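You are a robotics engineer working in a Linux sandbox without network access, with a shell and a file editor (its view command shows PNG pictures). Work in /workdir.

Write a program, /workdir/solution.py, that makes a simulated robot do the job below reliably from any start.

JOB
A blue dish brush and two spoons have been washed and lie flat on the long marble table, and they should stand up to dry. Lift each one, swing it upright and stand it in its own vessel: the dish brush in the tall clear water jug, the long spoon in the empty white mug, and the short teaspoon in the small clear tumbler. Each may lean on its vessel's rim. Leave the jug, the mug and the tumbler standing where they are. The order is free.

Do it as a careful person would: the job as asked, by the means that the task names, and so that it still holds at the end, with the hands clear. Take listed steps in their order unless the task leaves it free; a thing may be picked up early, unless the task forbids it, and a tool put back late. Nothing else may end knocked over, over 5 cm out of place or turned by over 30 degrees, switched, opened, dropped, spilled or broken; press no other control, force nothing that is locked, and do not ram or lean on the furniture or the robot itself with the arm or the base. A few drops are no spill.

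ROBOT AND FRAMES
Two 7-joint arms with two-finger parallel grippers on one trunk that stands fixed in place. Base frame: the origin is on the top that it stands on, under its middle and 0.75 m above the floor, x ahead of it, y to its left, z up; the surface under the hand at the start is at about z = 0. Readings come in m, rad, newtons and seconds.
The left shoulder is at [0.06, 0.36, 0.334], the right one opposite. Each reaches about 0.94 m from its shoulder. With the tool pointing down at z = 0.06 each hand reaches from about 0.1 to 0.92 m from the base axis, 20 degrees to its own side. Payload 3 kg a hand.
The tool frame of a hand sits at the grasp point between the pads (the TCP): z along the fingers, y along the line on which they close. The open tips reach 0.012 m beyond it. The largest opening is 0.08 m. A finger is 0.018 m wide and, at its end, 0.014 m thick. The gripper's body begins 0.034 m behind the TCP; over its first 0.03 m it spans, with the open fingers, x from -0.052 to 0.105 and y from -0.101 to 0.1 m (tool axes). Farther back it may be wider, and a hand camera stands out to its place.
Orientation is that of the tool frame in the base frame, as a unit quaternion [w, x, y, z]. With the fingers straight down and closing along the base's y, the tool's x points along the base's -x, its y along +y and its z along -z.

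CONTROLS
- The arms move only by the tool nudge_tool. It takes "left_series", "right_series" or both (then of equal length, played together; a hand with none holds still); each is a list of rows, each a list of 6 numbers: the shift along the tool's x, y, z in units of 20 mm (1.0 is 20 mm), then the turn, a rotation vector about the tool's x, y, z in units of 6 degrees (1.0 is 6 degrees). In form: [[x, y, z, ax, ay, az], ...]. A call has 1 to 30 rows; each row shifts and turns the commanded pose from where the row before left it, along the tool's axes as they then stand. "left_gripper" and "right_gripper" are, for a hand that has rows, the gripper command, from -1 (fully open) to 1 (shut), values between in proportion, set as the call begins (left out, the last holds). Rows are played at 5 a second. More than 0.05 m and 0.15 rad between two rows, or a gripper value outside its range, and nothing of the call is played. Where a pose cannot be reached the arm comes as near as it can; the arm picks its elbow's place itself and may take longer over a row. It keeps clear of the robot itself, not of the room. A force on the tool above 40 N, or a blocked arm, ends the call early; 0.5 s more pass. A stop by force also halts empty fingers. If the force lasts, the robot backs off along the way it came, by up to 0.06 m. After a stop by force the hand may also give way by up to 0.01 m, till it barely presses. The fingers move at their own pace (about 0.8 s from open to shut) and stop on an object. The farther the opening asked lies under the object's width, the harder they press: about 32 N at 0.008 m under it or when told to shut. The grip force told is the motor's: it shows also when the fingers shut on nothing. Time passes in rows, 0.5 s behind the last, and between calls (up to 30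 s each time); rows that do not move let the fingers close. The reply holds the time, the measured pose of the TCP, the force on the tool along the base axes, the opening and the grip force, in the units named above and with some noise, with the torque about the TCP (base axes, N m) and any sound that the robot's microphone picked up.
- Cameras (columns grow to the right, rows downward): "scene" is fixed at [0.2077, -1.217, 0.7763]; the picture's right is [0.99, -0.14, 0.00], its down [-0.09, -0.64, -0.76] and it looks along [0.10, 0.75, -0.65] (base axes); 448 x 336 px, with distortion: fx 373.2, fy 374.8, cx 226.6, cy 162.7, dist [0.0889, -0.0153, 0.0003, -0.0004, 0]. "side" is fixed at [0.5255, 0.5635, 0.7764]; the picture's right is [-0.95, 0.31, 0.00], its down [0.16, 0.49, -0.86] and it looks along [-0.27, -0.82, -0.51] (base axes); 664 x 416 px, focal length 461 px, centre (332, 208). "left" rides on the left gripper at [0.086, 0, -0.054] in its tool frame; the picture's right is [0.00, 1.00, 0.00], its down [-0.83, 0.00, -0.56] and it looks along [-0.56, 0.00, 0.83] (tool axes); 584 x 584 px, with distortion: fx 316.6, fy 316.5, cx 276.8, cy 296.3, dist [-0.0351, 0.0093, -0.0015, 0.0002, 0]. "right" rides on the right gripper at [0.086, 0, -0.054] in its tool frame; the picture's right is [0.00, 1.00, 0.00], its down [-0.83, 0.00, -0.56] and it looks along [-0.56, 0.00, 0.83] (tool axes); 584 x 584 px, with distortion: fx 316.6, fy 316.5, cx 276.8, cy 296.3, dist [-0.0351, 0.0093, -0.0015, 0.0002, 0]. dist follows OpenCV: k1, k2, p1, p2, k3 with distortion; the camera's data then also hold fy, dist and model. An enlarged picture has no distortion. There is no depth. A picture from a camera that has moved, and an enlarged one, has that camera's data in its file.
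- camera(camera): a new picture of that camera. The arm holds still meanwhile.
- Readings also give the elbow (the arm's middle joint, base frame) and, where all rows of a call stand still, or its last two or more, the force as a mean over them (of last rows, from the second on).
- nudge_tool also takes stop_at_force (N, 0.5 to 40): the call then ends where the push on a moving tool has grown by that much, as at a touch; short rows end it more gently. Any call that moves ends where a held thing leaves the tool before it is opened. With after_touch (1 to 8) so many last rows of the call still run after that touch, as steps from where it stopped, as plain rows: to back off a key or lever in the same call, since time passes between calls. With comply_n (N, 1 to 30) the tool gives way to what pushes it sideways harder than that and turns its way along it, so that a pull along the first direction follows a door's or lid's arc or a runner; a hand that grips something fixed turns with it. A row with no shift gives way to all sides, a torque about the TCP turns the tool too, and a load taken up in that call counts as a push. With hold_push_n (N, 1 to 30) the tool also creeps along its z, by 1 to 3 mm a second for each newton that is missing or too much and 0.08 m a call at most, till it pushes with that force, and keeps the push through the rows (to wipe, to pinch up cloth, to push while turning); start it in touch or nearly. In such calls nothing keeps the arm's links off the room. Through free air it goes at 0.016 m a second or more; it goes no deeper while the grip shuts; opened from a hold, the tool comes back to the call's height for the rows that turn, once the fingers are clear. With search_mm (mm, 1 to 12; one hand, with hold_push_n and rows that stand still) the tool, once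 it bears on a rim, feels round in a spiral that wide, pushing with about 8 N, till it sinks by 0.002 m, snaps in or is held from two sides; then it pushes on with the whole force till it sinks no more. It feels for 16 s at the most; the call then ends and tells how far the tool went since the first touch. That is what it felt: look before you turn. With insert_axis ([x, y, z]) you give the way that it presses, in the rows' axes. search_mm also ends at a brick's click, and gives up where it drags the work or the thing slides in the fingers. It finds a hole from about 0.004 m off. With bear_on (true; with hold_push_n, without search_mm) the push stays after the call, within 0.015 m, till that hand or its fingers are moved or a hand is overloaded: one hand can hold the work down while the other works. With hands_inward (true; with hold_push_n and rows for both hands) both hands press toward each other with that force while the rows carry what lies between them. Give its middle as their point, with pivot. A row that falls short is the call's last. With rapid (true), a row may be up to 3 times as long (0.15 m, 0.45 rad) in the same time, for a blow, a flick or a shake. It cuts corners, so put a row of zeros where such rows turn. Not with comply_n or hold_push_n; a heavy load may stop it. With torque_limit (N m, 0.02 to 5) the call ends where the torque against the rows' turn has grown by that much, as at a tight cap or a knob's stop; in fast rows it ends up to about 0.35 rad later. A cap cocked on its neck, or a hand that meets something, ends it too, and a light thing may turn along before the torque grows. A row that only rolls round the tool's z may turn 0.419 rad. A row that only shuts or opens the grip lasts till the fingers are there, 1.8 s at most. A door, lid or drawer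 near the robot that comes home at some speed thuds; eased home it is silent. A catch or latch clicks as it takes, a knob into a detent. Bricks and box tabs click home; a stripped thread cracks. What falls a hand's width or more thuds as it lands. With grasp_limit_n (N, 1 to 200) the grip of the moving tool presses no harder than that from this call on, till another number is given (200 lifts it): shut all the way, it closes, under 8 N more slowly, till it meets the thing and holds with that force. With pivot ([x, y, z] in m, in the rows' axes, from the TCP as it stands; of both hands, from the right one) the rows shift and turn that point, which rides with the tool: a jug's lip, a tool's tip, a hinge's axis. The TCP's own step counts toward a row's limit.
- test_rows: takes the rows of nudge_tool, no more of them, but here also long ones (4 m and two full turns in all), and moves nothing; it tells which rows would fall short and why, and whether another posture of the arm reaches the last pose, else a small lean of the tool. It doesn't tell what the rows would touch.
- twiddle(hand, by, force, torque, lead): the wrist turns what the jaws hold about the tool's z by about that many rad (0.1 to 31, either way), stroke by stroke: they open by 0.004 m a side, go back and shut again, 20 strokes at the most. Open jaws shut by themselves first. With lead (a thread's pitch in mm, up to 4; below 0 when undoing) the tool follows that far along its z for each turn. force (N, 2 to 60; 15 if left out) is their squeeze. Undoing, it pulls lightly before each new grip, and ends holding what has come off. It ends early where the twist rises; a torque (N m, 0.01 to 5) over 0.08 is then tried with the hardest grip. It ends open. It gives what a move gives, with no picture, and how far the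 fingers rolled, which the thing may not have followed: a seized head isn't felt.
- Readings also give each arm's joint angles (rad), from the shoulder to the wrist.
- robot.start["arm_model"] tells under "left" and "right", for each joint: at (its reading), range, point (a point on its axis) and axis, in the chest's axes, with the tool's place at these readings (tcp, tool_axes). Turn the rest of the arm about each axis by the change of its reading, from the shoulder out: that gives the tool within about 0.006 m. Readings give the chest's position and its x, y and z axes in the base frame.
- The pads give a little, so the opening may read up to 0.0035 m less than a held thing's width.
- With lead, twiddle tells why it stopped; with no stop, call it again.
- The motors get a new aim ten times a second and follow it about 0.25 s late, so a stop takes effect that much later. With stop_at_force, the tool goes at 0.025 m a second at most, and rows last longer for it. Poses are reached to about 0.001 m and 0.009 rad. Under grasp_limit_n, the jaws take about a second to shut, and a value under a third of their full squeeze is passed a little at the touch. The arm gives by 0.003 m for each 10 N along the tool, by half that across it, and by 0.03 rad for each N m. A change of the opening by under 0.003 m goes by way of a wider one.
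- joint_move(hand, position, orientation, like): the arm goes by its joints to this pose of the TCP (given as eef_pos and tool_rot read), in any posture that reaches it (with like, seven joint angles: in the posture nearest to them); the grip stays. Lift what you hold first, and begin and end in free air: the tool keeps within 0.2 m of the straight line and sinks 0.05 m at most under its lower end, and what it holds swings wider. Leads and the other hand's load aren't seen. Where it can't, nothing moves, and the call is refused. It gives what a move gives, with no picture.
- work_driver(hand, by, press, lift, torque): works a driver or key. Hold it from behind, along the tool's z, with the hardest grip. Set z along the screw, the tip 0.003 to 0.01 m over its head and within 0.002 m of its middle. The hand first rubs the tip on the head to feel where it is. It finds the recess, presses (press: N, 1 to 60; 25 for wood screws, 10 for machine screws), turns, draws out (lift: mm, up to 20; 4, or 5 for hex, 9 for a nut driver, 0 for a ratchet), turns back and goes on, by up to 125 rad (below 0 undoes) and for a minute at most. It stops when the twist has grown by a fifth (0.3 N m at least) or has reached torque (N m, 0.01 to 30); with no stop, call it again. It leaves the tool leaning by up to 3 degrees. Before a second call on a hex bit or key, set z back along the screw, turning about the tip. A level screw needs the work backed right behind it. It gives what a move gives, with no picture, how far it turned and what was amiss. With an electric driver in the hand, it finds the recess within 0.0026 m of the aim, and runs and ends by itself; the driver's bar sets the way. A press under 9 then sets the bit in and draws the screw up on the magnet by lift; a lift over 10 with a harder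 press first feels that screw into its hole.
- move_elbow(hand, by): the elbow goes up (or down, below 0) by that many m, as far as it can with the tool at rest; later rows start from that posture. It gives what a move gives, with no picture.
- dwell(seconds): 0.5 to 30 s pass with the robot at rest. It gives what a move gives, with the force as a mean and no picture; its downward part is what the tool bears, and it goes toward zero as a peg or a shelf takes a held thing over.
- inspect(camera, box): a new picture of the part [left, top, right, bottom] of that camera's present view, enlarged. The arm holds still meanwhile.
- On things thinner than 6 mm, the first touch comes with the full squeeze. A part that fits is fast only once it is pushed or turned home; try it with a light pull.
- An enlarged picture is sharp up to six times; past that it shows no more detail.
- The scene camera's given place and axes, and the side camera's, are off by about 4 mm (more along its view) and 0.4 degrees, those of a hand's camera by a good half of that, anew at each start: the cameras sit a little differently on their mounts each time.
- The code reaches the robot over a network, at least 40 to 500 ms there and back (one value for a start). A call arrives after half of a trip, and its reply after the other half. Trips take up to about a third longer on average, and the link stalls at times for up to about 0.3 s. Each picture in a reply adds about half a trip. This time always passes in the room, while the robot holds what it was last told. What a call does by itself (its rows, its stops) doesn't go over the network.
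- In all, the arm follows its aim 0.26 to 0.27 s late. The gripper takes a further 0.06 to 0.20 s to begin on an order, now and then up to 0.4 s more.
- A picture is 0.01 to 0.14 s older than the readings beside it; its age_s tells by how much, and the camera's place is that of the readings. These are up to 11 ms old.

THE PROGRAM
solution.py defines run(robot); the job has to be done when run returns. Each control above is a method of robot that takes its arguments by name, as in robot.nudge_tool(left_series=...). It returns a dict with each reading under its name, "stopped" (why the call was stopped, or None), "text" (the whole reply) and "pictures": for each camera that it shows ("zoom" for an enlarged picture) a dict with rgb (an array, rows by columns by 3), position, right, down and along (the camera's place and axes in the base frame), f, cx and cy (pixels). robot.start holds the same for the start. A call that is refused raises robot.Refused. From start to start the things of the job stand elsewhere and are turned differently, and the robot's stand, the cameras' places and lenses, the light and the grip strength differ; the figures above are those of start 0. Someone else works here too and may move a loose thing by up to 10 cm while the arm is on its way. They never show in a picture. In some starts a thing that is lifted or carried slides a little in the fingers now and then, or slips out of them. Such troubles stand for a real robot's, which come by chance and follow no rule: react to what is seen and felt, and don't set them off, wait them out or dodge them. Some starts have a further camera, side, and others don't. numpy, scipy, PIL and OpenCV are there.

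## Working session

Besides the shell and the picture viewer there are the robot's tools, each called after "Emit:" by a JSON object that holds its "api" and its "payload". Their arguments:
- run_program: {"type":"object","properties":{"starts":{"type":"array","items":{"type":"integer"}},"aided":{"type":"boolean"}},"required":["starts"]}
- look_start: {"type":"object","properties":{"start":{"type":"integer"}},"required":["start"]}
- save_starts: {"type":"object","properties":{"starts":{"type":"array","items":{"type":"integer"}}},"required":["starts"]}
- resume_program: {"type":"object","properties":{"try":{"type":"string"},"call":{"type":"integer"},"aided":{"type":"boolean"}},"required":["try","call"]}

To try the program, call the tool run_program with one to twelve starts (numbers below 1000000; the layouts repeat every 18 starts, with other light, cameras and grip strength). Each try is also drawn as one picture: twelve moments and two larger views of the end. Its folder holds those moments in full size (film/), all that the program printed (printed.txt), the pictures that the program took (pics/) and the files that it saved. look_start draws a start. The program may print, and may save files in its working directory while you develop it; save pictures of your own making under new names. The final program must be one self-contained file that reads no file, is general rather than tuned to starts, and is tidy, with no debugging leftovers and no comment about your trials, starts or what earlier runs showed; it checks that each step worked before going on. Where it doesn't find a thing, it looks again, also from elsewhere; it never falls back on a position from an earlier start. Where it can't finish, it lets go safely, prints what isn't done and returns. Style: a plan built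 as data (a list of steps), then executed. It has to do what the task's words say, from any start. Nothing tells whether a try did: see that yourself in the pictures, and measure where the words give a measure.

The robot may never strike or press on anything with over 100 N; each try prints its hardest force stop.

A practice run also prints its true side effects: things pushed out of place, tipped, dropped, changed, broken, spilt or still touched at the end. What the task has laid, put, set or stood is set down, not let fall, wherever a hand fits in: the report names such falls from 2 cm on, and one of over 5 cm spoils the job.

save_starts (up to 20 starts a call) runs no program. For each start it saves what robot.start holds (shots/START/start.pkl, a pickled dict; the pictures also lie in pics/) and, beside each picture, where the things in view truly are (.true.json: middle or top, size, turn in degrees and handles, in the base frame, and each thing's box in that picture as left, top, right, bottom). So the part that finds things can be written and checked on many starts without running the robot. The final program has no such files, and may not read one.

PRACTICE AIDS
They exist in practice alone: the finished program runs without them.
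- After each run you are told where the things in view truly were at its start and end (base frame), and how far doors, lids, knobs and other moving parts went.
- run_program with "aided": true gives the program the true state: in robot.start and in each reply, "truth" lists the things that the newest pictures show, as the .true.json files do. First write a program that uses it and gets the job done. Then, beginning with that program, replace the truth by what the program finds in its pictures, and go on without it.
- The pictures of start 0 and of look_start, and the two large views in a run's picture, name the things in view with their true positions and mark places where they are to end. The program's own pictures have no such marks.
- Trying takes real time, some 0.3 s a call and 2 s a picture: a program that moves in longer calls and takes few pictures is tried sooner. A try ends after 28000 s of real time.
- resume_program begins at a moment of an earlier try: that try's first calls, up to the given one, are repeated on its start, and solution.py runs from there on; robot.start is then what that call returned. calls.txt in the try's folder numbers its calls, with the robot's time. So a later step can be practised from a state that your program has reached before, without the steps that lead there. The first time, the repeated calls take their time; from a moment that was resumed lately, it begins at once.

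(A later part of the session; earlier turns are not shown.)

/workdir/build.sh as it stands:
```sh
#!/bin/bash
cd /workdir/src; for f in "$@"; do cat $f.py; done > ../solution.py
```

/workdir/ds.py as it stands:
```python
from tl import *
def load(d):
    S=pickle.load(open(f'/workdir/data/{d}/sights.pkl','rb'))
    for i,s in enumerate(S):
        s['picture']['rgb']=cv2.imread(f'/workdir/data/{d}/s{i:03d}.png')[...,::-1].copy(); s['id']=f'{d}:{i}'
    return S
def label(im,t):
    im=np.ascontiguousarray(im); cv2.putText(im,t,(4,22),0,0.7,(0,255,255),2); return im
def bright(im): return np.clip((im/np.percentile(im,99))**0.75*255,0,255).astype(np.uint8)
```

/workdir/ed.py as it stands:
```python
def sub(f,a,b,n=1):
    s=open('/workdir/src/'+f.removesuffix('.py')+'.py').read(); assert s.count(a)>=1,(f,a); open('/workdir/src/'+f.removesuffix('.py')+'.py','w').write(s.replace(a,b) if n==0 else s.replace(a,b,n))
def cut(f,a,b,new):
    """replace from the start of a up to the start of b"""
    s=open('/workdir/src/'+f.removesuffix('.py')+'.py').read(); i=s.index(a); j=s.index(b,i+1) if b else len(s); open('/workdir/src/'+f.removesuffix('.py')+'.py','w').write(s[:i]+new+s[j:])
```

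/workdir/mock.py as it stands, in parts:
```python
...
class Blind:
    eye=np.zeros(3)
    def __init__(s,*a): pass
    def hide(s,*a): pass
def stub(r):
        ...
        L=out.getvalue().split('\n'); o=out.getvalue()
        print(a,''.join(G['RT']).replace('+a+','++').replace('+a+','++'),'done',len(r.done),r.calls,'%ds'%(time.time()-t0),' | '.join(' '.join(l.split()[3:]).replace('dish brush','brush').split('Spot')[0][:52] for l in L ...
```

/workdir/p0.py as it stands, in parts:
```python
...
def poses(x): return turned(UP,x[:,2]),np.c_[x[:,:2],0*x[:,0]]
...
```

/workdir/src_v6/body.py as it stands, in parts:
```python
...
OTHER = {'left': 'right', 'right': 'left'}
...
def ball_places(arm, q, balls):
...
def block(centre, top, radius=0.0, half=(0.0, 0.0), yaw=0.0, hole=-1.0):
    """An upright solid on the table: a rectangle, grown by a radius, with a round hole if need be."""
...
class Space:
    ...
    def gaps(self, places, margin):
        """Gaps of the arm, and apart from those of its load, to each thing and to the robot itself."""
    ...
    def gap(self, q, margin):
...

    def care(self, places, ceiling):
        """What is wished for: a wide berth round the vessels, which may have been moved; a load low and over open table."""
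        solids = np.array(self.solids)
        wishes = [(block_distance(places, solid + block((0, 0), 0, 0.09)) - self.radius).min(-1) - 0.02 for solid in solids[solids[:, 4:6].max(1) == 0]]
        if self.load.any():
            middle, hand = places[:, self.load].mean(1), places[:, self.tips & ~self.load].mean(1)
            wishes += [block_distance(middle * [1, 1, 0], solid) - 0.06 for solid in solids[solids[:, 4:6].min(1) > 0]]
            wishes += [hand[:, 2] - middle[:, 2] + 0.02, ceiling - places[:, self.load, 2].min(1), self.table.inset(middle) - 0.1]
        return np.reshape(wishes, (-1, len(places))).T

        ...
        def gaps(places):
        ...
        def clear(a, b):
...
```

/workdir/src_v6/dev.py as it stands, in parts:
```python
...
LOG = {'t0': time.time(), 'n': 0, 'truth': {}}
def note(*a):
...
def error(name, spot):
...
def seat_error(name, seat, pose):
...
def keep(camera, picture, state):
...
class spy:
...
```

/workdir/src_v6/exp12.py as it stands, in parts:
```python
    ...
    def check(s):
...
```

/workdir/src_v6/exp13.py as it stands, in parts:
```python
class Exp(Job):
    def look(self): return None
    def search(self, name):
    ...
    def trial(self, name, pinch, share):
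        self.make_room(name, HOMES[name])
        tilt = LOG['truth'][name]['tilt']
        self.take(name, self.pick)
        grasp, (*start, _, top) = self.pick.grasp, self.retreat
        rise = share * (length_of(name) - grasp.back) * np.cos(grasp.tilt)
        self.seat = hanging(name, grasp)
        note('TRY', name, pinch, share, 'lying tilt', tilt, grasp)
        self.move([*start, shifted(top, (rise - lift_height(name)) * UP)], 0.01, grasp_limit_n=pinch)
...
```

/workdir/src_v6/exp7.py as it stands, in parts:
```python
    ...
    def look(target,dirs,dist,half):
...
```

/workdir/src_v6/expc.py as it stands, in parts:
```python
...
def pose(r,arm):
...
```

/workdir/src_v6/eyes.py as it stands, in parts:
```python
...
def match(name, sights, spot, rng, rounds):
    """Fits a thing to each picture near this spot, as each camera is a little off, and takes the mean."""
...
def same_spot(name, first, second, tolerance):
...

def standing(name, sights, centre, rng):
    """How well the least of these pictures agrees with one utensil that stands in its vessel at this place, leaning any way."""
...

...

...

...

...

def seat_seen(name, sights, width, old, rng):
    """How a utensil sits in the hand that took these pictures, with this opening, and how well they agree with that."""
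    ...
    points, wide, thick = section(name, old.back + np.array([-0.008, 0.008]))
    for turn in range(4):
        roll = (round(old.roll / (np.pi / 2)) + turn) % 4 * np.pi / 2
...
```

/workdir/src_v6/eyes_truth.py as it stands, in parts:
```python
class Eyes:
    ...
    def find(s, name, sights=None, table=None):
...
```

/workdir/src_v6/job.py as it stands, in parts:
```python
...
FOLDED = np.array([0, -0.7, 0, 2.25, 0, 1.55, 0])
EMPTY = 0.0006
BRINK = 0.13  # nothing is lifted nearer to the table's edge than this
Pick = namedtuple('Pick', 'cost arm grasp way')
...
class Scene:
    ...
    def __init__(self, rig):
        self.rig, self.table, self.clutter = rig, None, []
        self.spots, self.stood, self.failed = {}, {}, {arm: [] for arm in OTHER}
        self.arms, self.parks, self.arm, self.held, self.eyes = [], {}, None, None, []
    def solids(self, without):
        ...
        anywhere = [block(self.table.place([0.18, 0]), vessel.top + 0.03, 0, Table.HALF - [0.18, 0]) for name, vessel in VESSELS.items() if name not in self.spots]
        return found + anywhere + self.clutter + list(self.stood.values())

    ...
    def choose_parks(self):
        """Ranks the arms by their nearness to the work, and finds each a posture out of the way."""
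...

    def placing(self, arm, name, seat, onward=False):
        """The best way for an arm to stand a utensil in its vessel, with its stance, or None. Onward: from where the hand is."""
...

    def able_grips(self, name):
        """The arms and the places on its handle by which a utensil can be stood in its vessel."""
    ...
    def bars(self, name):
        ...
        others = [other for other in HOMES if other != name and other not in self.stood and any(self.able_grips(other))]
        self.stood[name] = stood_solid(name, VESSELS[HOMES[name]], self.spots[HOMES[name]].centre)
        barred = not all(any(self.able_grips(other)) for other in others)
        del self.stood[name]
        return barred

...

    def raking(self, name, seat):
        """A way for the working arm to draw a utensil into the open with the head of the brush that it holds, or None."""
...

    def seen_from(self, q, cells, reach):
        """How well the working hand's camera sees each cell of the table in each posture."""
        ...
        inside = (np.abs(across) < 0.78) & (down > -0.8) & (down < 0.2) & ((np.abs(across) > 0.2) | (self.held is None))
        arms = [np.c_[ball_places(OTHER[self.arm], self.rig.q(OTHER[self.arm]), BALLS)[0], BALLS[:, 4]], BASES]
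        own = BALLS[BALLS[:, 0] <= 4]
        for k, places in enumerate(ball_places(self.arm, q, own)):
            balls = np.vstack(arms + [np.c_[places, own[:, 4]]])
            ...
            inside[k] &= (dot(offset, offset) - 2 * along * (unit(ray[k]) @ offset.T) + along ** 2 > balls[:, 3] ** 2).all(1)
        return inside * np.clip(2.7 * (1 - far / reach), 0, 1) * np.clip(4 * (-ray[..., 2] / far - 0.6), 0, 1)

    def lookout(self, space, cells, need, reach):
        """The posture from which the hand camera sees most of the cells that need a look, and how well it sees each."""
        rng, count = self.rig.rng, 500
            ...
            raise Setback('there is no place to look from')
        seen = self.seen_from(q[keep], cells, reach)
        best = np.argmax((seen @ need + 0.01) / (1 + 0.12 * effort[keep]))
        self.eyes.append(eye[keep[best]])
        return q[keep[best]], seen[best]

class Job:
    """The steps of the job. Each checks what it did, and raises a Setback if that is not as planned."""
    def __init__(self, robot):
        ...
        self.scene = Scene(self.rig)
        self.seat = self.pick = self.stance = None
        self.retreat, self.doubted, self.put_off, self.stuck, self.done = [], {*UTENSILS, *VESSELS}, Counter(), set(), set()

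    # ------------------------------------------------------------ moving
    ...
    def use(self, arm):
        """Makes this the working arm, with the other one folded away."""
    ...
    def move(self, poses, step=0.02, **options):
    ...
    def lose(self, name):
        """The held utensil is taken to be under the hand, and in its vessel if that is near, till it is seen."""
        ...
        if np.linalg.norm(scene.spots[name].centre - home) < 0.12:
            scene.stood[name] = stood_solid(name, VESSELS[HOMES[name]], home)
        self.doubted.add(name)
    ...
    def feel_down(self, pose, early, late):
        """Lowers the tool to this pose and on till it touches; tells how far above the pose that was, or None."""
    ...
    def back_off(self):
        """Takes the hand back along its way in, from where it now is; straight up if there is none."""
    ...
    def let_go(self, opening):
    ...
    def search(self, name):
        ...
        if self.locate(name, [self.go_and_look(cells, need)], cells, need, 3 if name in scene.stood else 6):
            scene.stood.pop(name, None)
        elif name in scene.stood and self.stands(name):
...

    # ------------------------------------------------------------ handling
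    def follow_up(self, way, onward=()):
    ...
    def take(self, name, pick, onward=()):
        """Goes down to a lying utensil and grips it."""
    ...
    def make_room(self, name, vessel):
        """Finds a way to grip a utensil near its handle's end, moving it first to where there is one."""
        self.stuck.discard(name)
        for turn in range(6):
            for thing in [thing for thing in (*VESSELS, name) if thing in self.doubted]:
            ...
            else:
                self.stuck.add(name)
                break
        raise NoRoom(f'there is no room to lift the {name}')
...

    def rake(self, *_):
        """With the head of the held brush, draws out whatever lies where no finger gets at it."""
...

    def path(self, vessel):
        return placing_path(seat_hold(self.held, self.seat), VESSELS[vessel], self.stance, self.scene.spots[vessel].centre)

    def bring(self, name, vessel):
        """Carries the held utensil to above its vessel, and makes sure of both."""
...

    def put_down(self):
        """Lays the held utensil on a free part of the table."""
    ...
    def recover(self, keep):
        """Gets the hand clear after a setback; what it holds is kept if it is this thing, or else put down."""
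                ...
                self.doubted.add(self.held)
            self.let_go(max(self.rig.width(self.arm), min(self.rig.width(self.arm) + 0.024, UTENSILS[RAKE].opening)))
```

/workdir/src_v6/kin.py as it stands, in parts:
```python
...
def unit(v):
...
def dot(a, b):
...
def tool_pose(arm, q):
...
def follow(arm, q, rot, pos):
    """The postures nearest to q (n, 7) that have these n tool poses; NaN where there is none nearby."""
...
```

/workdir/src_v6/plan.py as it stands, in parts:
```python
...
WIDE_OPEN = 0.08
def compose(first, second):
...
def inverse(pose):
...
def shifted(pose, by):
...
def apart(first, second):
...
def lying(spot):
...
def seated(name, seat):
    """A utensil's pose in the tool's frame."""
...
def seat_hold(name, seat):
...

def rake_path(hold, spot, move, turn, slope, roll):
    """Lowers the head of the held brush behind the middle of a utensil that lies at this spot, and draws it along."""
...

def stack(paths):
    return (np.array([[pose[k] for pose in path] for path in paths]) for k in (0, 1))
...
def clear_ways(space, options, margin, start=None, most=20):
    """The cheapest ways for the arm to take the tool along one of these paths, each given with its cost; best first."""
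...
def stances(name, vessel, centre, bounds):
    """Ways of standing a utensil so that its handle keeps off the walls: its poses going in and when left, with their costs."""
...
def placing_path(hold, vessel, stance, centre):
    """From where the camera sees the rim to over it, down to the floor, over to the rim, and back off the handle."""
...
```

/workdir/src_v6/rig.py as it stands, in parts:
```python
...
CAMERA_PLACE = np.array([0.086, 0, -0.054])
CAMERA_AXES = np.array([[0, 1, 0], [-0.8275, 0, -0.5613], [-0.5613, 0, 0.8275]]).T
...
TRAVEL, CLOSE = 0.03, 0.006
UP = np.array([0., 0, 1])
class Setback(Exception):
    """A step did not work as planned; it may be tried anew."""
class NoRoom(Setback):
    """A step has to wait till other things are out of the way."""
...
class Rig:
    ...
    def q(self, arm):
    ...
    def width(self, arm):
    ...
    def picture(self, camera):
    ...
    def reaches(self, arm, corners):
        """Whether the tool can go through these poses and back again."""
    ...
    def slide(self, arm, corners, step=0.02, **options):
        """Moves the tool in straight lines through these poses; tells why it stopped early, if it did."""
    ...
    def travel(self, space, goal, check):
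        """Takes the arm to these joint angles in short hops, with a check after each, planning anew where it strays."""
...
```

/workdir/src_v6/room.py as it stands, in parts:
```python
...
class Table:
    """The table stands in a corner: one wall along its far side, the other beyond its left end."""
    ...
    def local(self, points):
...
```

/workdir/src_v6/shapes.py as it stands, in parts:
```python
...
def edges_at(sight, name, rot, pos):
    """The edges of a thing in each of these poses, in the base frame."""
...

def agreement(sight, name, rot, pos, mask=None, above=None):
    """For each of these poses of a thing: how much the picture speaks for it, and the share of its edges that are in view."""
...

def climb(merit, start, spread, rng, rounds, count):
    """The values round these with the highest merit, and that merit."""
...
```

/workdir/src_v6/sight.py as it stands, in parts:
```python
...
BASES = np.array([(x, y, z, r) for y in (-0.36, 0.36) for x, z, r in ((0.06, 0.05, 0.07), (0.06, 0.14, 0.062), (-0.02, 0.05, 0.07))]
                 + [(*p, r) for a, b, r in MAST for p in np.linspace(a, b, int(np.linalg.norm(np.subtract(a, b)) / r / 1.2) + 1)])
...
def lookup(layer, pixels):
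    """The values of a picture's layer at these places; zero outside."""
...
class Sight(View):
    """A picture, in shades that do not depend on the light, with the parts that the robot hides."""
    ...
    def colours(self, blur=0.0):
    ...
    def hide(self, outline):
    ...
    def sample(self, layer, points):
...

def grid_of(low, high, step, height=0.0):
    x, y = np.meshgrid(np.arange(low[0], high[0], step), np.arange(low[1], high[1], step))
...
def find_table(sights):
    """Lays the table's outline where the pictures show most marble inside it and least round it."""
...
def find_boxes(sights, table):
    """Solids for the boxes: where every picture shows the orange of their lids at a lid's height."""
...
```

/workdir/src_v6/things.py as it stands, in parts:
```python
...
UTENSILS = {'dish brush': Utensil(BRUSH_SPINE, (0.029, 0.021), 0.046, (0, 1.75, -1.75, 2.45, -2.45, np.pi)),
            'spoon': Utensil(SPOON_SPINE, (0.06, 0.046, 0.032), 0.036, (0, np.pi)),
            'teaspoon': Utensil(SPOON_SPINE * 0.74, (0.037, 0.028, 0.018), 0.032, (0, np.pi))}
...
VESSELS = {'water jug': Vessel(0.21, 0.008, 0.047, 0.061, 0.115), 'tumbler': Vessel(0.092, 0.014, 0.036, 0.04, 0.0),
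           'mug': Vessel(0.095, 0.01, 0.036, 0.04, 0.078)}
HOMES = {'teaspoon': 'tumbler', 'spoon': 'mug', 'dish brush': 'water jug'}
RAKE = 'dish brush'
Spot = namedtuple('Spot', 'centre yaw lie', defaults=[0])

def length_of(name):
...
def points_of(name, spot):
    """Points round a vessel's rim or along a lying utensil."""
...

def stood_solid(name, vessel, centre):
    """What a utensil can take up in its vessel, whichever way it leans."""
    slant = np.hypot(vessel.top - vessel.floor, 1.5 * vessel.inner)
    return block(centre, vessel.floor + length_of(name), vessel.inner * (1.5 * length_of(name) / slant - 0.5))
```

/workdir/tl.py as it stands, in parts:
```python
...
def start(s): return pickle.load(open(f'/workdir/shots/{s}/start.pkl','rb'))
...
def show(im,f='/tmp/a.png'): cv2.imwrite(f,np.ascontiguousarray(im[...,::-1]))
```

```bash
cd /workdir && export OMP_NUM_THREADS=1 && python3 - <<'E'
from ed import *
# agreement: back to lying/held things only
cut('shapes','def agreement(','def climb(','''def agreement(sight, name, rot, pos, mask=None):
    """For each of these poses of a thing: how much the picture speaks for it, and the share of its edges that are in view."""
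    starts, ends, kinds = edges_at(sight, name, rot, pos)
    middle, cues = sight.cues(starts, ends)
    scores, shown = dot(cues, kinds), lookup(sight.shown if mask is None else mask, middle)
    if name in UTENSILS:
        opposite = np.roll(np.arange(len(kinds))[::-1], -1)
        scores, shown = scores - 0.8 * np.maximum(scores - scores[:, opposite], 0), shown * shown[:, opposite]
    return (scores * shown).mean(1), shown.mean(1)


''')
cut('eyes','def standing(','def seat_seen(','''def surface_points(first, second):
    """The places of the sharp edges that two pictures from side by side both show."""
    focal, base = 300, second.eye - first.eye
    down = unit(np.cross(first.axes[:, 2], base))
    rays = grid_of((-1.2, -0.9), (0.9, 0.8), 1 / focal, 1) @ np.c_[unit(base), down, np.cross(unit(base), down)].T
    views = [np.clip(60 * (sight.sample(sight.colours(), sight.eye + rays) - sight.colours().mean()) + 150, 0, 255).astype(np.uint8) for sight in (first, second)]
    shift = cv2.StereoSGBM_create(0, 96, 7, 300, 2000, 1, 31, 20, 60, 1).compute(*views) / 16
    sharp = np.abs(cv2.Sobel(views[0], cv2.CV_32F, 1, 0, scale=1 / 8)).max(-1) > 2
    good = (shift > 4) & sharp & (first.sample(first.shown, first.eye + rays) > 0)
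    return first.eye + rays[good] * focal * np.linalg.norm(base) / shift[good, None]


def standing(name, pair, centre):
    """The share of the heights, from a vessel's rim to what its utensil would reach, at which these pictures show something over it."""
    vessel, points = VESSELS[HOMES[name]], surface_points(*pair) - centre
    over = points[np.linalg.norm(points[:, :2], axis=1) < vessel.inner + 0.012 + 0.8 * (points[:, 2] - vessel.top)]
    return np.mean(np.histogram(over[:, 2], 8, (vessel.top + 0.01, vessel.floor + 0.9 * length_of(name) + 0.012))[0] > 5)


''')
cut('plan','def rake_path(','def stack(','')
sub('things',"RAKE = 'dish brush'\n",'')
cut('job','    def raking(','    def seen_from(','')
cut('job','    def rake(','    def path(','')
sub('job',"UTENSILS[RAKE].opening","UTENSILS['dish brush'].opening")
sub('job',"        self.stuck.discard(name)\n        for turn","        for turn")
sub('job',"                self.stuck.add(name)\n","")
sub('job',"""        self.seat = self.pick = self.stance = None
        self.retreat, self.doubted, self.put_off, self.stuck, self.done = [], {*UTENSILS, *VESSELS}, Counter(), set(), set()""",
"""        self.seat = self.pick = self.stance = None
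        self.retreat, self.doubted, self.done = [], {*UTENSILS, *VESSELS}, set()
        self.put_off, self.rolled = Counter(), Counter()""")
# stood as a set
sub('job',"self.spots, self.stood, self.failed = {}, {}, {arm","self.spots, self.stood, self.failed = {}, set(), {arm")
sub('job',"return found + anywhere + self.clutter + list(self.stood.values())","return found + anywhere + self.clutter + [stood_solid(name, self.spots[HOMES[name]].centre) for name in sorted(self.stood)]")
sub('job',"        self.stood[name] = stood_solid(name, VESSELS[HOMES[name]], self.spots[HOMES[name]].centre)\n","        self.stood.add(name)\n")
sub('job',"        del self.stood[name]\n","        self.stood.remove(name)\n")
sub('job',"scene.stood[name] = stood_solid(name, VESSELS[HOMES[name]], home)","scene.stood.add(name)")
sub('job',"scene.stood.pop(name, None)","scene.stood.discard(name)")
sub('things','''def stood_solid(name, vessel, centre):
    """What a utensil can take up in its vessel, whichever way it leans."""
''','''def stood_solid(name, centre):
    """What a utensil can take up in its vessel, whichever way it leans."""
    vessel = VESSELS[HOMES[name]]
''')
# placing onward from a given pose of the path
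cut('job','    def placing(','    def able_grips(','''    def placing(self, arm, name, seat, reached=None):
        """The best way for an arm to stand a utensil in its vessel, with its stance, or None; on from a pose of it that the hand has reached."""
        vessel, centre, space = VESSELS[HOMES[name]], self.spots[HOMES[name]].centre, self.space(arm, [name], UTENSILS[name].opening)
        options = [(placing_path(seat_hold(name, seat), vessel, stance, centre), cost, stance) for stance, cost in stances(name, vessel, centre, self.table.bounds)]
        if reached is None:
            ways = clear_ways(space, options, CLOSE)
        else:
            aim = self.rig.aim[arm]
            options = [([aim, *path[1:]], cost + 30 * apart(aim, path[reached]), stance) for path, cost, stance in options if apart(aim, path[reached]) < 0.04]
            ways = clear_ways(space, options, CLOSE / 2, space.q)
        return (ways[0], options[ways[0].index][2]) if ways else None

''')
# lookout
sub('job',"BALLS[:, 4]], BASES]\n        own","BALLS[:, 4]], BASES]\n        arms += [np.r_[spot.centre + 0.045 * UP, 0.048] for name, spot in self.spots.items() if name == 'mug']\n        own")
sub('job','''"""The posture from which the hand camera sees most of the cells that need a look, and how well it sees each."""''','''"""The posture from which the hand camera sees most of the cells that need a look."""''')
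sub('job','''        seen = self.seen_from(q[keep], cells, reach)
        best = np.argmax((seen @ need + 0.01) / (1 + 0.12 * effort[keep]))
        self.eyes.append(eye[keep[best]])
        return q[keep[best]], seen[best]''','''        best = keep[np.argmax((self.seen_from(q[keep], cells, reach) @ need + 0.01) / (1 + 0.12 * effort[keep]))]
        self.eyes.append(eye[best])
        return q[best]''')
cut('job','    def look(self','    # ------------------------------------------------------------ handling','''    def look(self, at_load=False, earlier=()):
        """A picture from the working hand. A vessel that it should show, and does not, is doubted from now on."""
        sight = Sight(self.rig.picture(self.arm), self.arm, self.rig.state)
        if at_load:
            self.measure_seat([*earlier, sight])
        if self.held:
            rot, pos = compose(sight.hand, seated(self.held, self.seat))
            sight.hide(edges_at(sight, self.held, rot[None], pos[None])[0][0])
        for name in sorted(VESSELS.keys() - self.doubted):
            found = match(name, [sight], self.scene.spots[name], self.rig.rng, 4)
            if found.view > 0.9 and found.quality < 0.25:
                note('doubt', name, found.quality, found.view)
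                self.doubted.add(name)
        return sight

    def go_and_look(self, cells, need, reach=0.8):
        """Takes the hand camera to where it sees most of the cells that need a look; to another such place if it cannot get there."""
        for left in (2, 1, 0):
            held = self.held
            try:
                self.travel(self.scene.lookout(self.space(), cells, need, reach))
                return self.look()
            except Setback:
                if held != self.held or not left:
                    raise

    def look_at(self, points):
        return self.go_and_look(points, np.ones(len(points)), 0.65 if self.held else 0.52)

    def look_further(self, sights, height, near=None):
        """A picture of what these have not shown of the table at this height; first of the open part, or of that near a place."""
        cells = self.scene.table.cells(0.045)
        need = np.interp(self.scene.table.local(cells)[:, 1], [0.1, 0.35], [1, 0.1])
        if near is not None:
            need *= 0.02 + np.exp(-np.linalg.norm(cells - near, axis=1) ** 2 / 0.03)
        cells = cells + height * UP
        for sight in sights:
            need *= 1 - 0.7 * sight.sample(sight.shown, cells) * well_seen(cells - sight.eye, 0.8)
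        return self.go_and_look(cells, need)

    def survey(self):
        """Finds the table, what stands in the way, and the things of the job."""
        scene, sights = self.scene, []
        fixed = [Sight(picture, camera, self.rig.start) for camera, picture in self.rig.start['pictures'].items()]
        scene.table = find_table(fixed)
        scene.choose_parks()
        self.use(scene.arms[0])
        for _ in range(7):
            sights.append(self.look_further(sights, 0))
        scene.table = find_table(fixed + sights)
        scene.clutter = [*find_boxes(fixed + sights, scene.table), block(scene.table.place([0.16, Table.OPEN + 0.22]), 0.27, 0, (0.22, 0.22))]
        note('table', scene.table.centre, [np.r_[scene.table.local(b[:3]), b[4:7]] for b in scene.clutter[:-1]])
        for name in [*VESSELS, *UTENSILS]:
            self.locate(name, sights, 4)

    def locate(self, name, sights, rounds, near=None):
        """Finds a thing in these pictures or in further ones, and makes sure of it from close by; tells whether it did."""
        for turn in range(rounds):
            if turn or not sights:
                sights.append(self.look_further(sights, 0.8 * VESSELS[name].top if name in VESSELS else 0, near))
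            guess = self.scene.find(name, sights[-16:], self.doubted)
            note('guess', name, guess.quality, guess.view, error(name, guess.spot))
            if guess.quality > 0.62:
                sights.append(self.look_at(points_of(name, guess.spot)))
                found = self.scene.find(name, sights[-1:], self.doubted, guess.spot)
                note('close', name, found.quality, found.view, error(name, found.spot))
                if found.quality > max(0.55, 1.55 - guess.quality) and found.view > 0.3 and same_spot(name, found.spot, guess.spot, 0.012):
                    self.scene.spots[name] = found.spot
                    self.doubted.discard(name)
                    return True
        return False

    def look_twice(self):
        """Two pictures from side by side, the left one first."""
        (rot, pos), first = self.rig.aim[self.arm], self.look()
        steps = np.outer([0.018, -0.018], rot[:, 1])
        side = np.argmax(self.space().gap(follow(self.arm, np.tile(self.rig.q(self.arm), (2, 1)), np.array([rot, rot]), pos + steps), CLOSE).clip(-1, 1))
        self.move([(rot, pos + steps[side])], 0.01, stop_at_force=5)
        return [first, self.look()][::1 - 2 * side]

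    def stands(self, name, places):
        """Whether a utensil is seen to stand out of its vessel, from where the hand is or from so many other places."""
        vessel, spot = HOMES[name], self.scene.spots[HOMES[name]]
        for place in range(places + 1):
            if place:
                self.travel(self.scene.lookout(self.space(), np.vstack([points_of(vessel, spot) + high * UP for high in (0, 0.05)]), np.ones(24), 0.45))
            share = standing(name, self.look_twice(), spot.centre)
            note('stands', name, share)
            if share > 0.45:
                return True
        return False

    def search(self, name):
        """Looks for a thing anew, first round where it last was. A utensil that got lost over its vessel may stand in it."""
        scene = self.scene
        if name in scene.stood and self.stands(name, 2):
            self.done.add(name)
            del scene.spots[name]
            raise Setback(f'the {name} stands already')
        if not self.locate(name, [], 6, scene.spots[name].centre if name in scene.spots else None):
            raise NoRoom(f'the {name} is not to be found')
        scene.stood.discard(name)

    def recheck(self, name, sight, tolerance):
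        """A thing has to be where it was; tells the small move from where it was thought to be."""
        old = new = self.scene.spots[name]
        if name in VESSELS or match(name, [sight], old, self.rig.rng, 1).view > 0.3:
            quality, view, new = self.scene.find(name, [sight], self.doubted, old)
            note('recheck', name, quality, view, error(name, new))
            if quality < 0.38 or view < 0.2 or not same_spot(name, old, new, tolerance):
                self.doubted.add(name)
                raise Setback(f'the {name} is not where it was')
        self.scene.spots[name] = new if name in UTENSILS else old._replace(centre=new.centre)
        return compose(lying(new), inverse(lying(old)))

    def measure_seat(self, sights):
        seat, quality = seat_seen(self.held, sights, self.rig.width(self.arm), self.seat, self.rig.rng)
        note('seat', self.held, len(sights), quality, np.r_[1000 * seat.back, np.degrees(seat[1:4])].round(), seat_error(self.held, seat, self.rig.pose(self.arm)))
        if quality < 0.35:
            raise Setback(f'the {self.held} is not seen in the hand')
        self.seat = seat

''')
sub('job',"return inside * np.clip(2.7 * (1 - far / reach), 0, 1) * np.clip(4 * (-ray[..., 2] / far - 0.6), 0, 1)","return inside * well_seen(ray, reach)")
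sub('sight','def grid_of(','''def well_seen(ray, reach):
    """How well something on the table shows at the end of this ray: best from near and from above."""
    far = np.linalg.norm(ray, axis=-1)
    return np.clip(2.7 * (1 - far / reach), 0, 1) * np.clip(4 * (-ray[..., 2] / far - 0.6), 0, 1)


def grid_of(''')
sub('job','''        self.take(name, self.pick)
        self.back_off()''','''        self.take(name, self.pick)
        if self.rig.width(self.arm) < ON_EDGE and self.rolled[name] < 3:
            self.rolled[name] += 1
            raise Setback(f'the {name} rolled onto its edge')
        self.back_off()''')
sub('job',"EMPTY = 0.0006\n","EMPTY, ON_EDGE = 0.0006, 0.0032  # openings under which the fingers hold nothing, or a spoon by its thin side\n")
cut('job','    def bring(','    def put_down(','''    def line_up(self, reached):
        """Chooses the stance anew for what was last seen; tells whether the hand can go on from the pose that it has reached."""
        found = self.scene.placing(self.arm, self.held, self.seat, reached)
        if found:
            self.stance = found[1]
        return found and self.rig.reaches(self.arm, found[0].poses[1:])

    def bring(self, name, vessel):
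        """Carries the held utensil to its vessel and swings it upright over the rim, making sure of both."""
        for _ in range(4):
            for thing in sorted(self.doubted & VESSELS.keys()):
                self.search(thing)
            found = self.scene.placing(self.arm, name, self.seat)
            if not found:
                raise Setback(f'there is no room for the hand over the {vessel}')
            note('place', found[0].cost)
            self.scene.failed[self.arm].append(found[0].first)
            self.travel(found[0].first)
            sight = self.look(at_load=True)
            self.recheck(vessel, sight, 0.03)
            if self.line_up(0):
                self.move(self.path(vessel)[1:2])
                self.look(at_load=True, earlier=[sight])
                if self.line_up(1):
                    return
        raise Setback(f'the {name} cannot be brought in line with the {vessel}')

    def lower(self, name, vessel):
        """Lets the held utensil down onto the vessel's floor."""
        _, over, inside, floor, *_ = self.path(vessel)
        self.move([over])
        self.retreat = [over]
        if self.feel_down(inside, 0, 0) is not None:
            raise Setback(f'the {name} met something at the rim of the {vessel}')
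        self.recheck(vessel, self.look(), 0.015)
        touch = self.feel_down(floor, 0.01, 0.015)
        note('floor', touch)
        self.check()
        if touch is None:
            raise Setback(f'the {name} did not meet the floor of the {vessel}')
        self.seat = self.seat._replace(back=self.seat.back - touch - 0.001)

    def release(self, name, vessel):
        """Leans the utensil toward the rim and leaves it there."""
        *_, floor, leaning, half, clear = self.path(vessel)
        self.move([floor])
        self.rig.slide(self.arm, [leaning], 0.005, stop_at_force=3)
        self.retreat = [half, clear]
        self.lose(name)
        self.let_go(UTENSILS[name].opening)
        if not self.stands(name, 0):
            raise Setback(f'the {name} is not seen in the {vessel}')
        del self.scene.spots[name]
        self.done.add(name)

''')
E
grep -n "stood" src/*.py | grep -v exp
```

```text
src/job.py:15:        self.spots, self.stood, self.failed = {}, set(), {arm: [] for arm in OTHER}
src/job.py:22:        return found + anywhere + self.clutter + [stood_solid(name, self.spots[HOMES[name]].centre) for name in sorted(self.stood)]
src/job.py:75:        """The arms and the places on its handle by which a utensil can be stood in its vessel."""
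src/job.py:85:        others = [other for other in HOMES if other != name and other not in self.stood and any(self.able_grips(other))]
src/job.py:86:        self.stood.add(name)
src/job.py:88:        self.stood.remove(name)
src/job.py:239:            scene.stood.add(name)
src/job.py:372:        if name in scene.stood and self.stands(name, 2):
src/job.py:378:        scene.stood.discard(name)
src/things.py:78:def stood_solid(name, centre):
```

```bash
cd /workdir && export OMP_NUM_THREADS=1 && python3 - <<'E'
from ed import *
cut('job','    def look_twice(','    def stands(','''    def look_twice(self):
        """Two pictures from side by side, the left one first. The hand steps to where it has more room."""
        (rot, pos), space, first = self.rig.aim[self.arm], self.space(), self.look()
        places = pos + np.outer([0.018, -0.018], rot[:, 1])
        side = np.argmin([space.crowding(follow(self.arm, space.q[None], rot[None], place[None])) for place in places])
        self.move([(rot, places[side])], 0.01, stop_at_force=5)
        return [first, self.look()][::1 - 2 * side]

''')
sub('body','''    def care(self''','''    def crowding(self, q):
        """How much the arm lacks of a wide berth in this posture."""
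        return np.nan_to_num(np.maximum(-self.gaps(ball_places(self.arm, q, self.balls), 0.04), 0) ** 2, nan=1).sum()

    def care(self''')
s=open('src/job.py').read().rstrip('\n')+'''

    def finish(self):
        """Leaves the hand empty and folds the arm away."""
        if self.held:
            self.recover(None)
        self.travel(self.scene.parks[self.arm])

    def abandon(self):
        """Lets what is still held down to where it touches, and opens the hand."""
        if self.held:
            self.rig.slide(self.arm, [shifted(self.rig.aim[self.arm], -self.rig.aim[self.arm][1] * UP)], 0.005, stop_at_force=4)
            self.retreat = None
            self.let_go(WIDE_OPEN)


'''
open('src/job.py','w').write(s)
open('src/main.py','w').write('''# ---------------------------------------------------------------- the plan
FETCH, STAND = (Job.make_room, Job.lift), (Job.bring, Job.lower, Job.release)
PLAN = [(name, vessel, FETCH + STAND) for name, vessel in HOMES.items()]


def attempt(step, *arguments, times=1):
    """Tries a step up to so many times; tells what went wrong the last time, or None once it works."""
    for left in reversed(range(times)):
        try:
            return step(*arguments)
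        except Setback as setback:
            note('SETBACK', setback)
            if not left:
                return setback


def work_through(job):
    """Carries out the plan. A task that is set back starts anew, or waits for the others; tells the last trouble of each."""
    tries, waiting, troubles = dict.fromkeys(HOMES, 12), set(), {}
    while pending := [task for task in PLAN if task[0] not in job.done and tries[task[0]] > 0]:
        if all(task[0] in waiting for task in pending):
            tries.update({name: tries[name] - 2 for name in waiting})
            waiting.clear()
        name, vessel, steps = next(task for task in pending if task[0] not in waiting)
        LOG['task'] = name  # dev
        if time.time() - LOG['t0'] > 2700: break  # dev
        tries[name] -= 1
        setbacks = (attempt(step, job, name, vessel) for step in steps if not (job.held and step in FETCH))
        troubles[name] = next(filter(None, setbacks), None)
        if troubles[name] and attempt(job.recover, name if tries[name] % 2 and tries[name] > 0 else None, times=3) and job.held:
            tries[name] = max(tries[name], 0)
        if name in job.done:
            waiting.clear()
        elif not job.held and (isinstance(troubles[name], NoRoom) or tries[name] % 4 == 0):
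            waiting.add(name)
        if job.held and tries[name] <= 0:
            attempt(job.abandon)
    return troubles


def run(robot):
    robot = spy(robot)  # dev
    job = Job(robot)
    unseen = attempt(job.survey, times=3)
    troubles = dict.fromkeys(HOMES, unseen) if unseen else work_through(job)
    attempt(job.finish, times=2)
    for name, vessel, _ in PLAN:
        print(f'The {name} stands in the {vessel}.' if name in job.done else f'Not done: the {name} is not in the {vessel}, as {troubles.get(name)}.')
''')
E
sed -n '/def recover/,$p' src/job.py
```

```text
    def recover(self, keep):
        """Gets the hand clear after a setback; what it holds is kept if it is this thing, or else put down."""
        if self.held and self.rig.pose(self.arm)[1][2] > HOVER and (self.retreat is not None):
            self.rig.grip(self.arm, 0)
            self.back_off()
            if self.held != keep or balanced(self.held, self.seat.back):
                self.put_down()
        else:
            if self.held:
                self.doubted.add(self.held)
            self.let_go(max(self.rig.width(self.arm), min(self.rig.width(self.arm) + 0.024, UTENSILS['dish brush'].opening)))

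    def finish(self):
        """Leaves the hand empty and folds the arm away."""
        if self.held:
            self.recover(None)
        self.travel(self.scene.parks[self.arm])

    def abandon(self):
        """Lets what is still held down to where it touches, and opens the hand."""
        if self.held:
            self.rig.slide(self.arm, [shifted(self.rig.aim[self.arm], -self.rig.aim[self.arm][1] * UP)], 0.005, stop_at_force=4)
            self.retreat = None
            self.let_go(WIDE_OPEN)
```

```bash
cd /workdir && export OMP_NUM_THREADS=1 && python3 - <<'E'
from ed import *
sub('main','''        if troubles[name] and attempt(job.recover, name if tries[name] % 2 and tries[name] > 0 else None, times=3) and job.held:
            tries[name] = max(tries[name], 0)
''','''        if troubles[name]:
            attempt(job.recover, name if tries[name] % 2 and tries[name] > 0 else None, times=3)
''')
sub('job','''        """Leaves the hand empty and folds the arm away."""
        if self.held:
            self.recover(None)
''','''        """Folds the working arm away."""
''')
sub('job','''        if self.held:
            self.rig.slide(self.arm, [shifted(self.rig.aim[self.arm], -self.rig.aim[self.arm][1] * UP)], 0.005, stop_at_force=4)
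            self.retreat = None
            self.let_go(WIDE_OPEN)''','''        self.rig.slide(self.arm, [shifted(self.rig.aim[self.arm], -self.rig.aim[self.arm][1] * UP)], 0.005, stop_at_force=4)
        self.retreat = None
        self.let_go(UTENSILS[self.held].opening)''')
s=open('mock.py').read()
s=s.replace('''    def __init__(s,*a): pass
    def hide''','''    shown=None
    def __init__(s,pic,cam,st):
        if cam in OTHER: s.hand=tool_pose(cam,np.array(st[cam+'_joint angles'])); s.axes,s.eye=compose(s.hand,(CAMERA_AXES,CAMERA_PLACE))
    def sample(s,_,c):
        l=(c-s.eye)@s.axes; return (np.abs(l[:,0])<0.8*l[:,2])&(l[:,1]>-0.8*l[:,2])&(l[:,1]<0.3*l[:,2])
    def hide''')
s=s.replace("""'SETBACK' in l or 'NOT' in l""","""'SETBACK' in l or 'Not done' in l""")
open('mock.py','w').write(s)
E
(timeout 560 python3 mock.py 0 3 4 5 6 7 8 9 > /tmp/a0 & timeout 560 python3 mock.py 10 11 12 13 14 15 16 17 > /tmp/a1; wait); cat /tmp/a0 /tmp/a1 | cut -c1-420
```

```text
0 ++++++++++++++++++++++++a-a6+b++++a done 3 {'j': 133, 'c': 49, 'n': 81} 115s shift left teaspoon (0.12, 0.056, -0.0, -1.0, 0.0) H | shift left spoon (0.12, 0.076, -0.0, -1.0, 0.0) skim | shift right brush (0.77, 0.139, -0.175, 1.0, 0.0) sk [] 
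3 ++++++++++++++++a5++++++a-a4+b++++a done 3 {'j': 125, 'c': 46, 'n': 73} 114s shift right teaspoon (0.45, 0.067, 0.175, 1.0, 0.0)  | shift left brush (0.2, 0.119, 0.0, 1.0, 0.0) HIGH  ['SETBACK the teaspoon is better left till there is more room'] 
4 +++++++++++++a4+++++++a7++++++a done 3 {'j': 123, 'c': 46, 'n': 73} 84s shift right spoon (0.77, 0.106, -0.175, -1.0, 0.0) s | shift left brush (0.12, 0.099, 0.0, 1.0, 0.0) skim  [] 
5 +++++++++++++++++++++++a-a3-b3+c++++a done 3 {'j': 120, 'c': 49, 'n': 81} 91s shift left teaspoon (0.12, 0.056, 0.0, 1.0, 0.0) ski | shift right spoon (0.12, 0.076, 0.0, 1.0, 0.0) skim  | shift left brush (0.62, 0.099, 0.349, -1.0, 0.0) ski [] 
6 +++++++++++++++++++++a-a4+b++++a done 3 {'j': 111, 'c': 49, 'n': 81} 81s shift right teaspoon (2.045, 0.028, 0.785, 1.0, 0.0) | shift left spoon (0.2, 0.091, -0.0, -1.0, 0.0) skim  | shift right brush (0.45, 0.119, 0.175, -1.0, 0.0) sk [] 
10 ++++++++++++++a4+++++a-a4+b++a-a6-b8+c8+++a-a3+b7+a done 3 {'j': 177, 'c': 55, 'n': 101} 230s shift right brush (2.45, 0.032, 0.873, 1.0, 0.0) ski | shift left teaspoon (0.37, 0.056, -0.175, 1.0, 0.0)  | shift left teaspoon (1.37, 0.056, 0.873, 1.0, 0.0) s | shift left spoon (2.73, 0.011, -0.175, 1.0, -0.209)  | shift left spoon (2.605, 0.011, 0.785, 1.0, 0.0) ski ['SETBACK the spoon is better left till there is m
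11 ++++++++++++++++++a4++a3+a-a9+b++++a done 3 {'j': 138, 'c': 46, 'n': 72} 83s shift right spoon (0.2, 0.091, 0.0, 1.0, 0.0) HIGH  | shift left brush (0.62, 0.099, 0.349, 1.0, 0.0) skim [] 
12 ++++++++++++++++a3++++++++a-a3+b++++a done 3 {'j': 130, 'c': 52, 'n': 88} 89s drag right teaspoon 5.017 [-0.128 -0.252 0.021] [ 0. | shift left teaspoon (4.605, 0.008, 0.785, 1.0, 0.419 | shift right spoon (1.73, 0.011, 0.175, 1.0, 0.0) ski | shift right brush (0.7, 0.119, -0.349, -1.0, 0.0) sk [] 
13 +++++++++++++++a-a3+b3++++a-a10+b++++a done 3 {'j': 114, 'c': 46, 'n': 73} 99s shift left spoon (0.52, 0.106, 0.0, 1.0, 0.0) skim  | shift right brush (2.325, 0.032, 0.785, 1.0, 0.0) sk [] 
```

```bash
cd /workdir && export OMP_NUM_THREADS=1 && python3 - <<'E'
from ed import *
sub('job',"""                    self.doubted.discard(name)
                    return True""","""                    self.doubted.discard(name)
                    if name in VESSELS and not self.held: note('empty', name, standing({v: u for u, v in HOMES.items()}[name], self.look_twice(), found.spot.centre))  # dev
                    return True""")
E
cat > p28.py <<'E'
from p0 import *
S=load('030_108'); s=S[40]; v=Sight(s['picture'],s['camera'],s['state']); w=Sight(s['picture'],s['camera'],s['state']); w.eye=w.eye+0.018*w.axes[:,0]; w.rgb=np.roll(w.rgb,-30,1)
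t0=time.time(); P=surface_points(v,w); print(P.shape,np.median((P-v.eye)@v.axes[:,2]),316*.018/30,time.time()-t0, standing('spoon',[v,w],np.zeros(3)))
E
python3 p28.py; ./build.sh kin cam body rig things plan room sight shapes eyes dev job main; python3 -c "import solution"; (nohup python3 mock.py 7 8 9 14 15 16 17 > /tmp/m0 2>&1 &)
```

```text
(67245, 3) 0.18620689653103453 0.1896 0.5585253238677979 0.0
```

Emit:
{"api": "run_program", "payload": {"starts": [122,123,124,125,130,131,132,134], "aided": true}}

```text
start 122: the program ran to its end; ended at 569 s after 295 calls; force stops 0; side effects: none; picture: runs/031_start122/film.png
truly, at the start (base frame, m): dish brush middle [0.33, -0.377, 0.02], turned 68.0 degrees; water jug middle [0.563, -0.44, 0.105], turned -140.0 degrees; spoon middle [0.108, -0.139, 0.009], turned -11.0 degrees; mug middle [0.573, -0.225, 0.048], turned 136.0 degrees; teaspoon middle [0.14, 0.058, 0.007], turned -26.0 degrees; tumbler middle [0.365, -0.181, 0.046], turned -52.0 degrees; bamboo lid middle [0.41, 0.1, 0.085], turned -93.0 degrees; tissue middle [0.407, 0.1, 0.068]
truly, at the end (base frame, m): dish brush middle [0.577, -0.352, 0.131], turned -145.0 degrees; water jug middle [0.54, -0.375, 0.105], turned -143.0 degrees; spoon middle [0.592, -0.265, 0.083], turned 94.0 degrees; mug middle [0.573, -0.225, 0.048], turned 136.0 degrees; teaspoon middle [0.358, -0.17, 0.067], turned -53.0 degrees; tumbler middle [0.365, -0.181, 0.046], turned -52.0 degrees
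The teaspoon stands in the tumbler.
The spoon stands in the mug.
The dish brush stands in the water jug.

start 123: the program ran to its end; ended at 584 s after 298 calls; force stops 0; side effects: none; picture: runs/031_start123/film.png
truly, at the start (base frame, m): dish brush middle [0.06, -0.546, 0.02], turned -157.0 degrees; water jug middle [0.495, -0.691, 0.105], turned 19.0 degrees; spoon middle [0.245, -0.29, 0.009], turned 159.0 degrees; mug middle [0.567, -0.447, 0.048], turned -20.0 degrees; teaspoon middle [0.079, -0.161, 0.007], turned -34.0 degrees; tumbler middle [0.315, -0.439, 0.046], turned -50.0 degrees; bamboo lid middle [0.585, -0.03, 0.085], turned -88.0 degrees; bamboo lid middle [0.41, -0.1, 0.085], turned -93.0 degrees; tissue middle [0.407, -0.1, 0.068]; tissue box middle [0.585, -0.03, 0.041], turned -88.0 degrees; tissue box middle [0.41, -0.1, 0.041], turned -93.0 degrees
truly, at the end (base frame, m): dish brush middle [0.467, -0.724, 0.125], turned 64.0 degrees; water jug middle [0.495, -0.691, 0.105], turned 19.0 degrees; spoon middle [0.549, -0.414, 0.083], turned -84.0 degrees; mug middle [0.567, -0.447, 0.048], turned -19.0 degrees; teaspoon middle [0.302, -0.438, 0.067], turned 11.0 degrees; tumbler middle [0.315, -0.439, 0.046], turned -50.0 degrees
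The teaspoon stands in the tumbler.
The spoon stands in the mug.
The dish brush stands in the water jug.

start 124: the program ran to its end; ended at 804 s after 376 calls; force stops 1, the hardest at 40 N; side effects: none; picture: runs/031_start124/film.png
truly, at the start (base frame, m): dish brush middle [0.144, -0.763, 0.02], turned -82.0 degrees; water jug middle [0.369, -0.808, 0.105], turned -168.0 degrees; spoon middle [0.079, -0.18, 0.009], turned 178.0 degrees; mug middle [0.559, -0.716, 0.048], turned -126.0 degrees; teaspoon middle [0.208, -0.373, 0.007], turned 143.0 degrees; tumbler middle [0.301, -0.557, 0.046], turned -145.0 degrees; bamboo lid middle [0.585, -0.13, 0.085], turned -88.0 degrees; bamboo lid middle [0.41, -0.2, 0.085], turned -93.0 degrees; tissue middle [0.407, -0.2, 0.068]; tissue box middle [0.585, -0.13, 0.041], turned -88.0 degrees; tissue box middle [0.41, -0.2, 0.041], turned -93.0 degrees
truly, at the end (base frame, m): dish brush middle [0.41, -0.784, 0.124], turned -132.0 degrees; water jug middle [0.369, -0.808, 0.105], turned -168.0 degrees; spoon middle [0.602, -0.723, 0.095], turned 146.0 degrees; mug middle [0.559, -0.716, 0.048], turned -126.0 degrees; teaspoon middle [0.317, -0.579, 0.077], turned 132.0 degrees; tumbler middle [0.301, -0.557, 0.046], turned -145.0 degrees
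The teaspoon stands in the tumbler.
The spoon stands in the mug.
The dish brush stands in the water jug.

start 125: the program ran to its end; ended at 617 s after 331 calls; force stops 0; side effects: none; picture: runs/031_start125/film.png
truly, at the start (base frame, m): dish brush middle [0.167, -0.639, 0.02], turned -114.0 degrees; water jug middle [0.543, -0.706, 0.105], turned 68.0 degrees; spoon middle [0.203, -0.048, 0.009], turned 13.0 degrees; mug middle [0.578, -0.406, 0.048], turned -102.0 degrees; teaspoon middle [0.109, -0.202, 0.007], turned -104.0 degrees; tumbler middle [0.325, -0.498, 0.046], turned -106.0 degrees; bamboo lid middle [0.585, -0.03, 0.085], turned -88.0 degrees; bamboo lid middle [0.41, -0.1, 0.085], turned -93.0 degrees
truly, at the end (base frame, m): dish brush middle [0.514, -0.747, 0.124], turned 40.0 degrees; water jug middle [0.543, -0.706, 0.105], turned 68.0 degrees; spoon middle [0.573, -0.417, 0.099], turned 57.0 degrees; mug middle [0.578, -0.406, 0.048], turned -102.0 degrees; teaspoon middle [0.352, -0.502, 0.076], turned 167.0 degrees; tumbler middle [0.325, -0.498, 0.046], turned -106.0 degrees
The teaspoon stands in the tumbler.
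The spoon stands in the mug.
The dish brush stands in the water jug.

start 130: the program ran to its end; ended at 655 s after 365 calls; force stops 1, the hardest at 40 N; side effects: none; picture: runs/031_start130/film.png
truly, at the start (base frame, m): dish brush middle [0.287, -0.19, 0.02], turned 81.0 degrees; water jug middle [0.592, -0.351, 0.105], turned 174.0 degrees; spoon middle [0.042, 0.146, 0.009], turned -33.0 degrees; mug middle [0.59, -0.071, 0.048], turned -101.0 degrees; teaspoon middle [0.162, -0.035, 0.007], turned 106.0 degrees; tumbler middle [0.351, 0.031, 0.046], turned -54.0 degrees; bamboo lid middle [0.41, 0.25, 0.085], turned -93.0 degrees; bamboo lid middle [0.585, 0.32, 0.085], turned -88.0 degrees
truly, at the end (base frame, m): dish brush middle [0.595, -0.371, 0.126], turned 38.0 degrees; water jug middle [0.592, -0.351, 0.105], turned 174.0 degrees; spoon middle [0.617, -0.041, 0.083], turned -148.0 degrees; mug middle [0.59, -0.071, 0.048], turned -101.0 degrees; teaspoon middle [0.339, 0.025, 0.068], turned 32.0 degrees; tumbler middle [0.351, 0.031, 0.046], turned -54.0 degrees
The teaspoon stands in the tumbler.
The spoon stands in the mug.
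The dish brush stands in the water jug.

start 131: the program ran to its end; ended at 608 s after 274 calls; force stops 0; side effects: none; picture: runs/031_start131/film.png
truly, at the start (base frame, m): dish brush middle [0.247, -0.348, 0.02], turned -116.0 degrees; water jug middle [0.537, -0.422, 0.105], turned -44.0 degrees; spoon middle [0.109, 0.131, 0.009], turned 74.0 degrees; mug middle [0.426, -0.222, 0.048], turned 174.0 degrees; teaspoon middle [0.242, -0.133, 0.007], turned 113.0 degrees; tumbler middle [0.47, -0.083, 0.046], turned -79.0 degrees; bamboo lid middle [0.41, 0.1, 0.085], turned -93.0 degrees; tissue middle [0.407, 0.1, 0.068]
truly, at the end (base frame, m): dish brush middle [0.535, -0.386, 0.124], turned -117.0 degrees; water jug middle [0.537, -0.422, 0.105], turned -44.0 degrees; spoon middle [0.475, -0.204, 0.092], turned -143.0 degrees; mug middle [0.426, -0.222, 0.048], turned 174.0 degrees; teaspoon middle [0.458, -0.077, 0.067], turned -34.0 degrees; tumbler middle [0.47, -0.083, 0.046], turned -79.0 degrees
The teaspoon stands in the tumbler.
The spoon stands in the mug.
The dish brush stands in the water jug.

start 132: the program ran to its end; ended at 631 s after 332 calls; force stops 0; side effects: none; picture: runs/031_start132/film.png
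truly, at the start (base frame, m): dish brush middle [0.227, -0.58, 0.02], turned -11.0 degrees; water jug middle [0.55, -0.779, 0.105], turned -155.0 degrees; spoon middle [0.231, -0.183, 0.009], turned 142.0 degrees; mug middle [0.603, -0.595, 0.048], turned 48.0 degrees; teaspoon middle [-0.065, -0.462, 0.007], turned 81.0 degrees; tumbler middle [0.413, -0.441, 0.046], turned -122.0 degrees
truly, at the end (base frame, m): dish brush middle [0.553, -0.79, 0.126], turned 50.0 degrees; water jug middle [0.55, -0.779, 0.105], turned -155.0 degrees; spoon middle [0.611, -0.59, 0.083], turned -147.0 degrees; mug middle [0.603, -0.595, 0.048], turned 48.0 degrees; teaspoon middle [0.419, -0.43, 0.067], turned -120.0 degrees; tumbler middle [0.413, -0.441, 0.046], turned -122.0 degrees; bamboo lid middle [0.41, -0.2, 0.085], turned -93.0 degrees
The teaspoon stands in the tumbler.
The spoon stands in the mug.
The dish brush stands in the water jug.

start 134: the program ran to its end; ended at 536 s after 265 calls; force stops 0; side effects: none; picture: runs/031_start134/film.png
truly, at the start (base frame, m): dish brush middle [0.268, -0.431, 0.02], turned -127.0 degrees; water jug middle [0.596, -0.489, 0.105], turned -163.0 degrees; spoon middle [0.223, 0.139, 0.009], turned 38.0 degrees; mug middle [0.623, -0.108, 0.048], turned -178.0 degrees; teaspoon middle [0.083, -0.155, 0.007], turned 178.0 degrees; tumbler middle [0.278, -0.196, 0.046], turned -80.0 degrees; bamboo lid middle [0.41, 0.1, 0.085], turned -93.0 degrees; tissue middle [0.407, 0.1, 0.068]
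truly, at the end (base frame, m): dish brush middle [0.595, -0.468, 0.126], turned -36.0 degrees; water jug middle [0.596, -0.489, 0.105], turned -163.0 degrees; spoon middle [0.653, -0.084, 0.083], turned -119.0 degrees; mug middle [0.623, -0.107, 0.048], turned -178.0 degrees; teaspoon middle [0.305, -0.198, 0.076], turned 172.0 degrees; tumbler middle [0.278, -0.196, 0.046], turned -80.0 degrees
The teaspoon stands in the tumbler.
The spoon stands in the mug.
The dish brush stands in the water jug.
```

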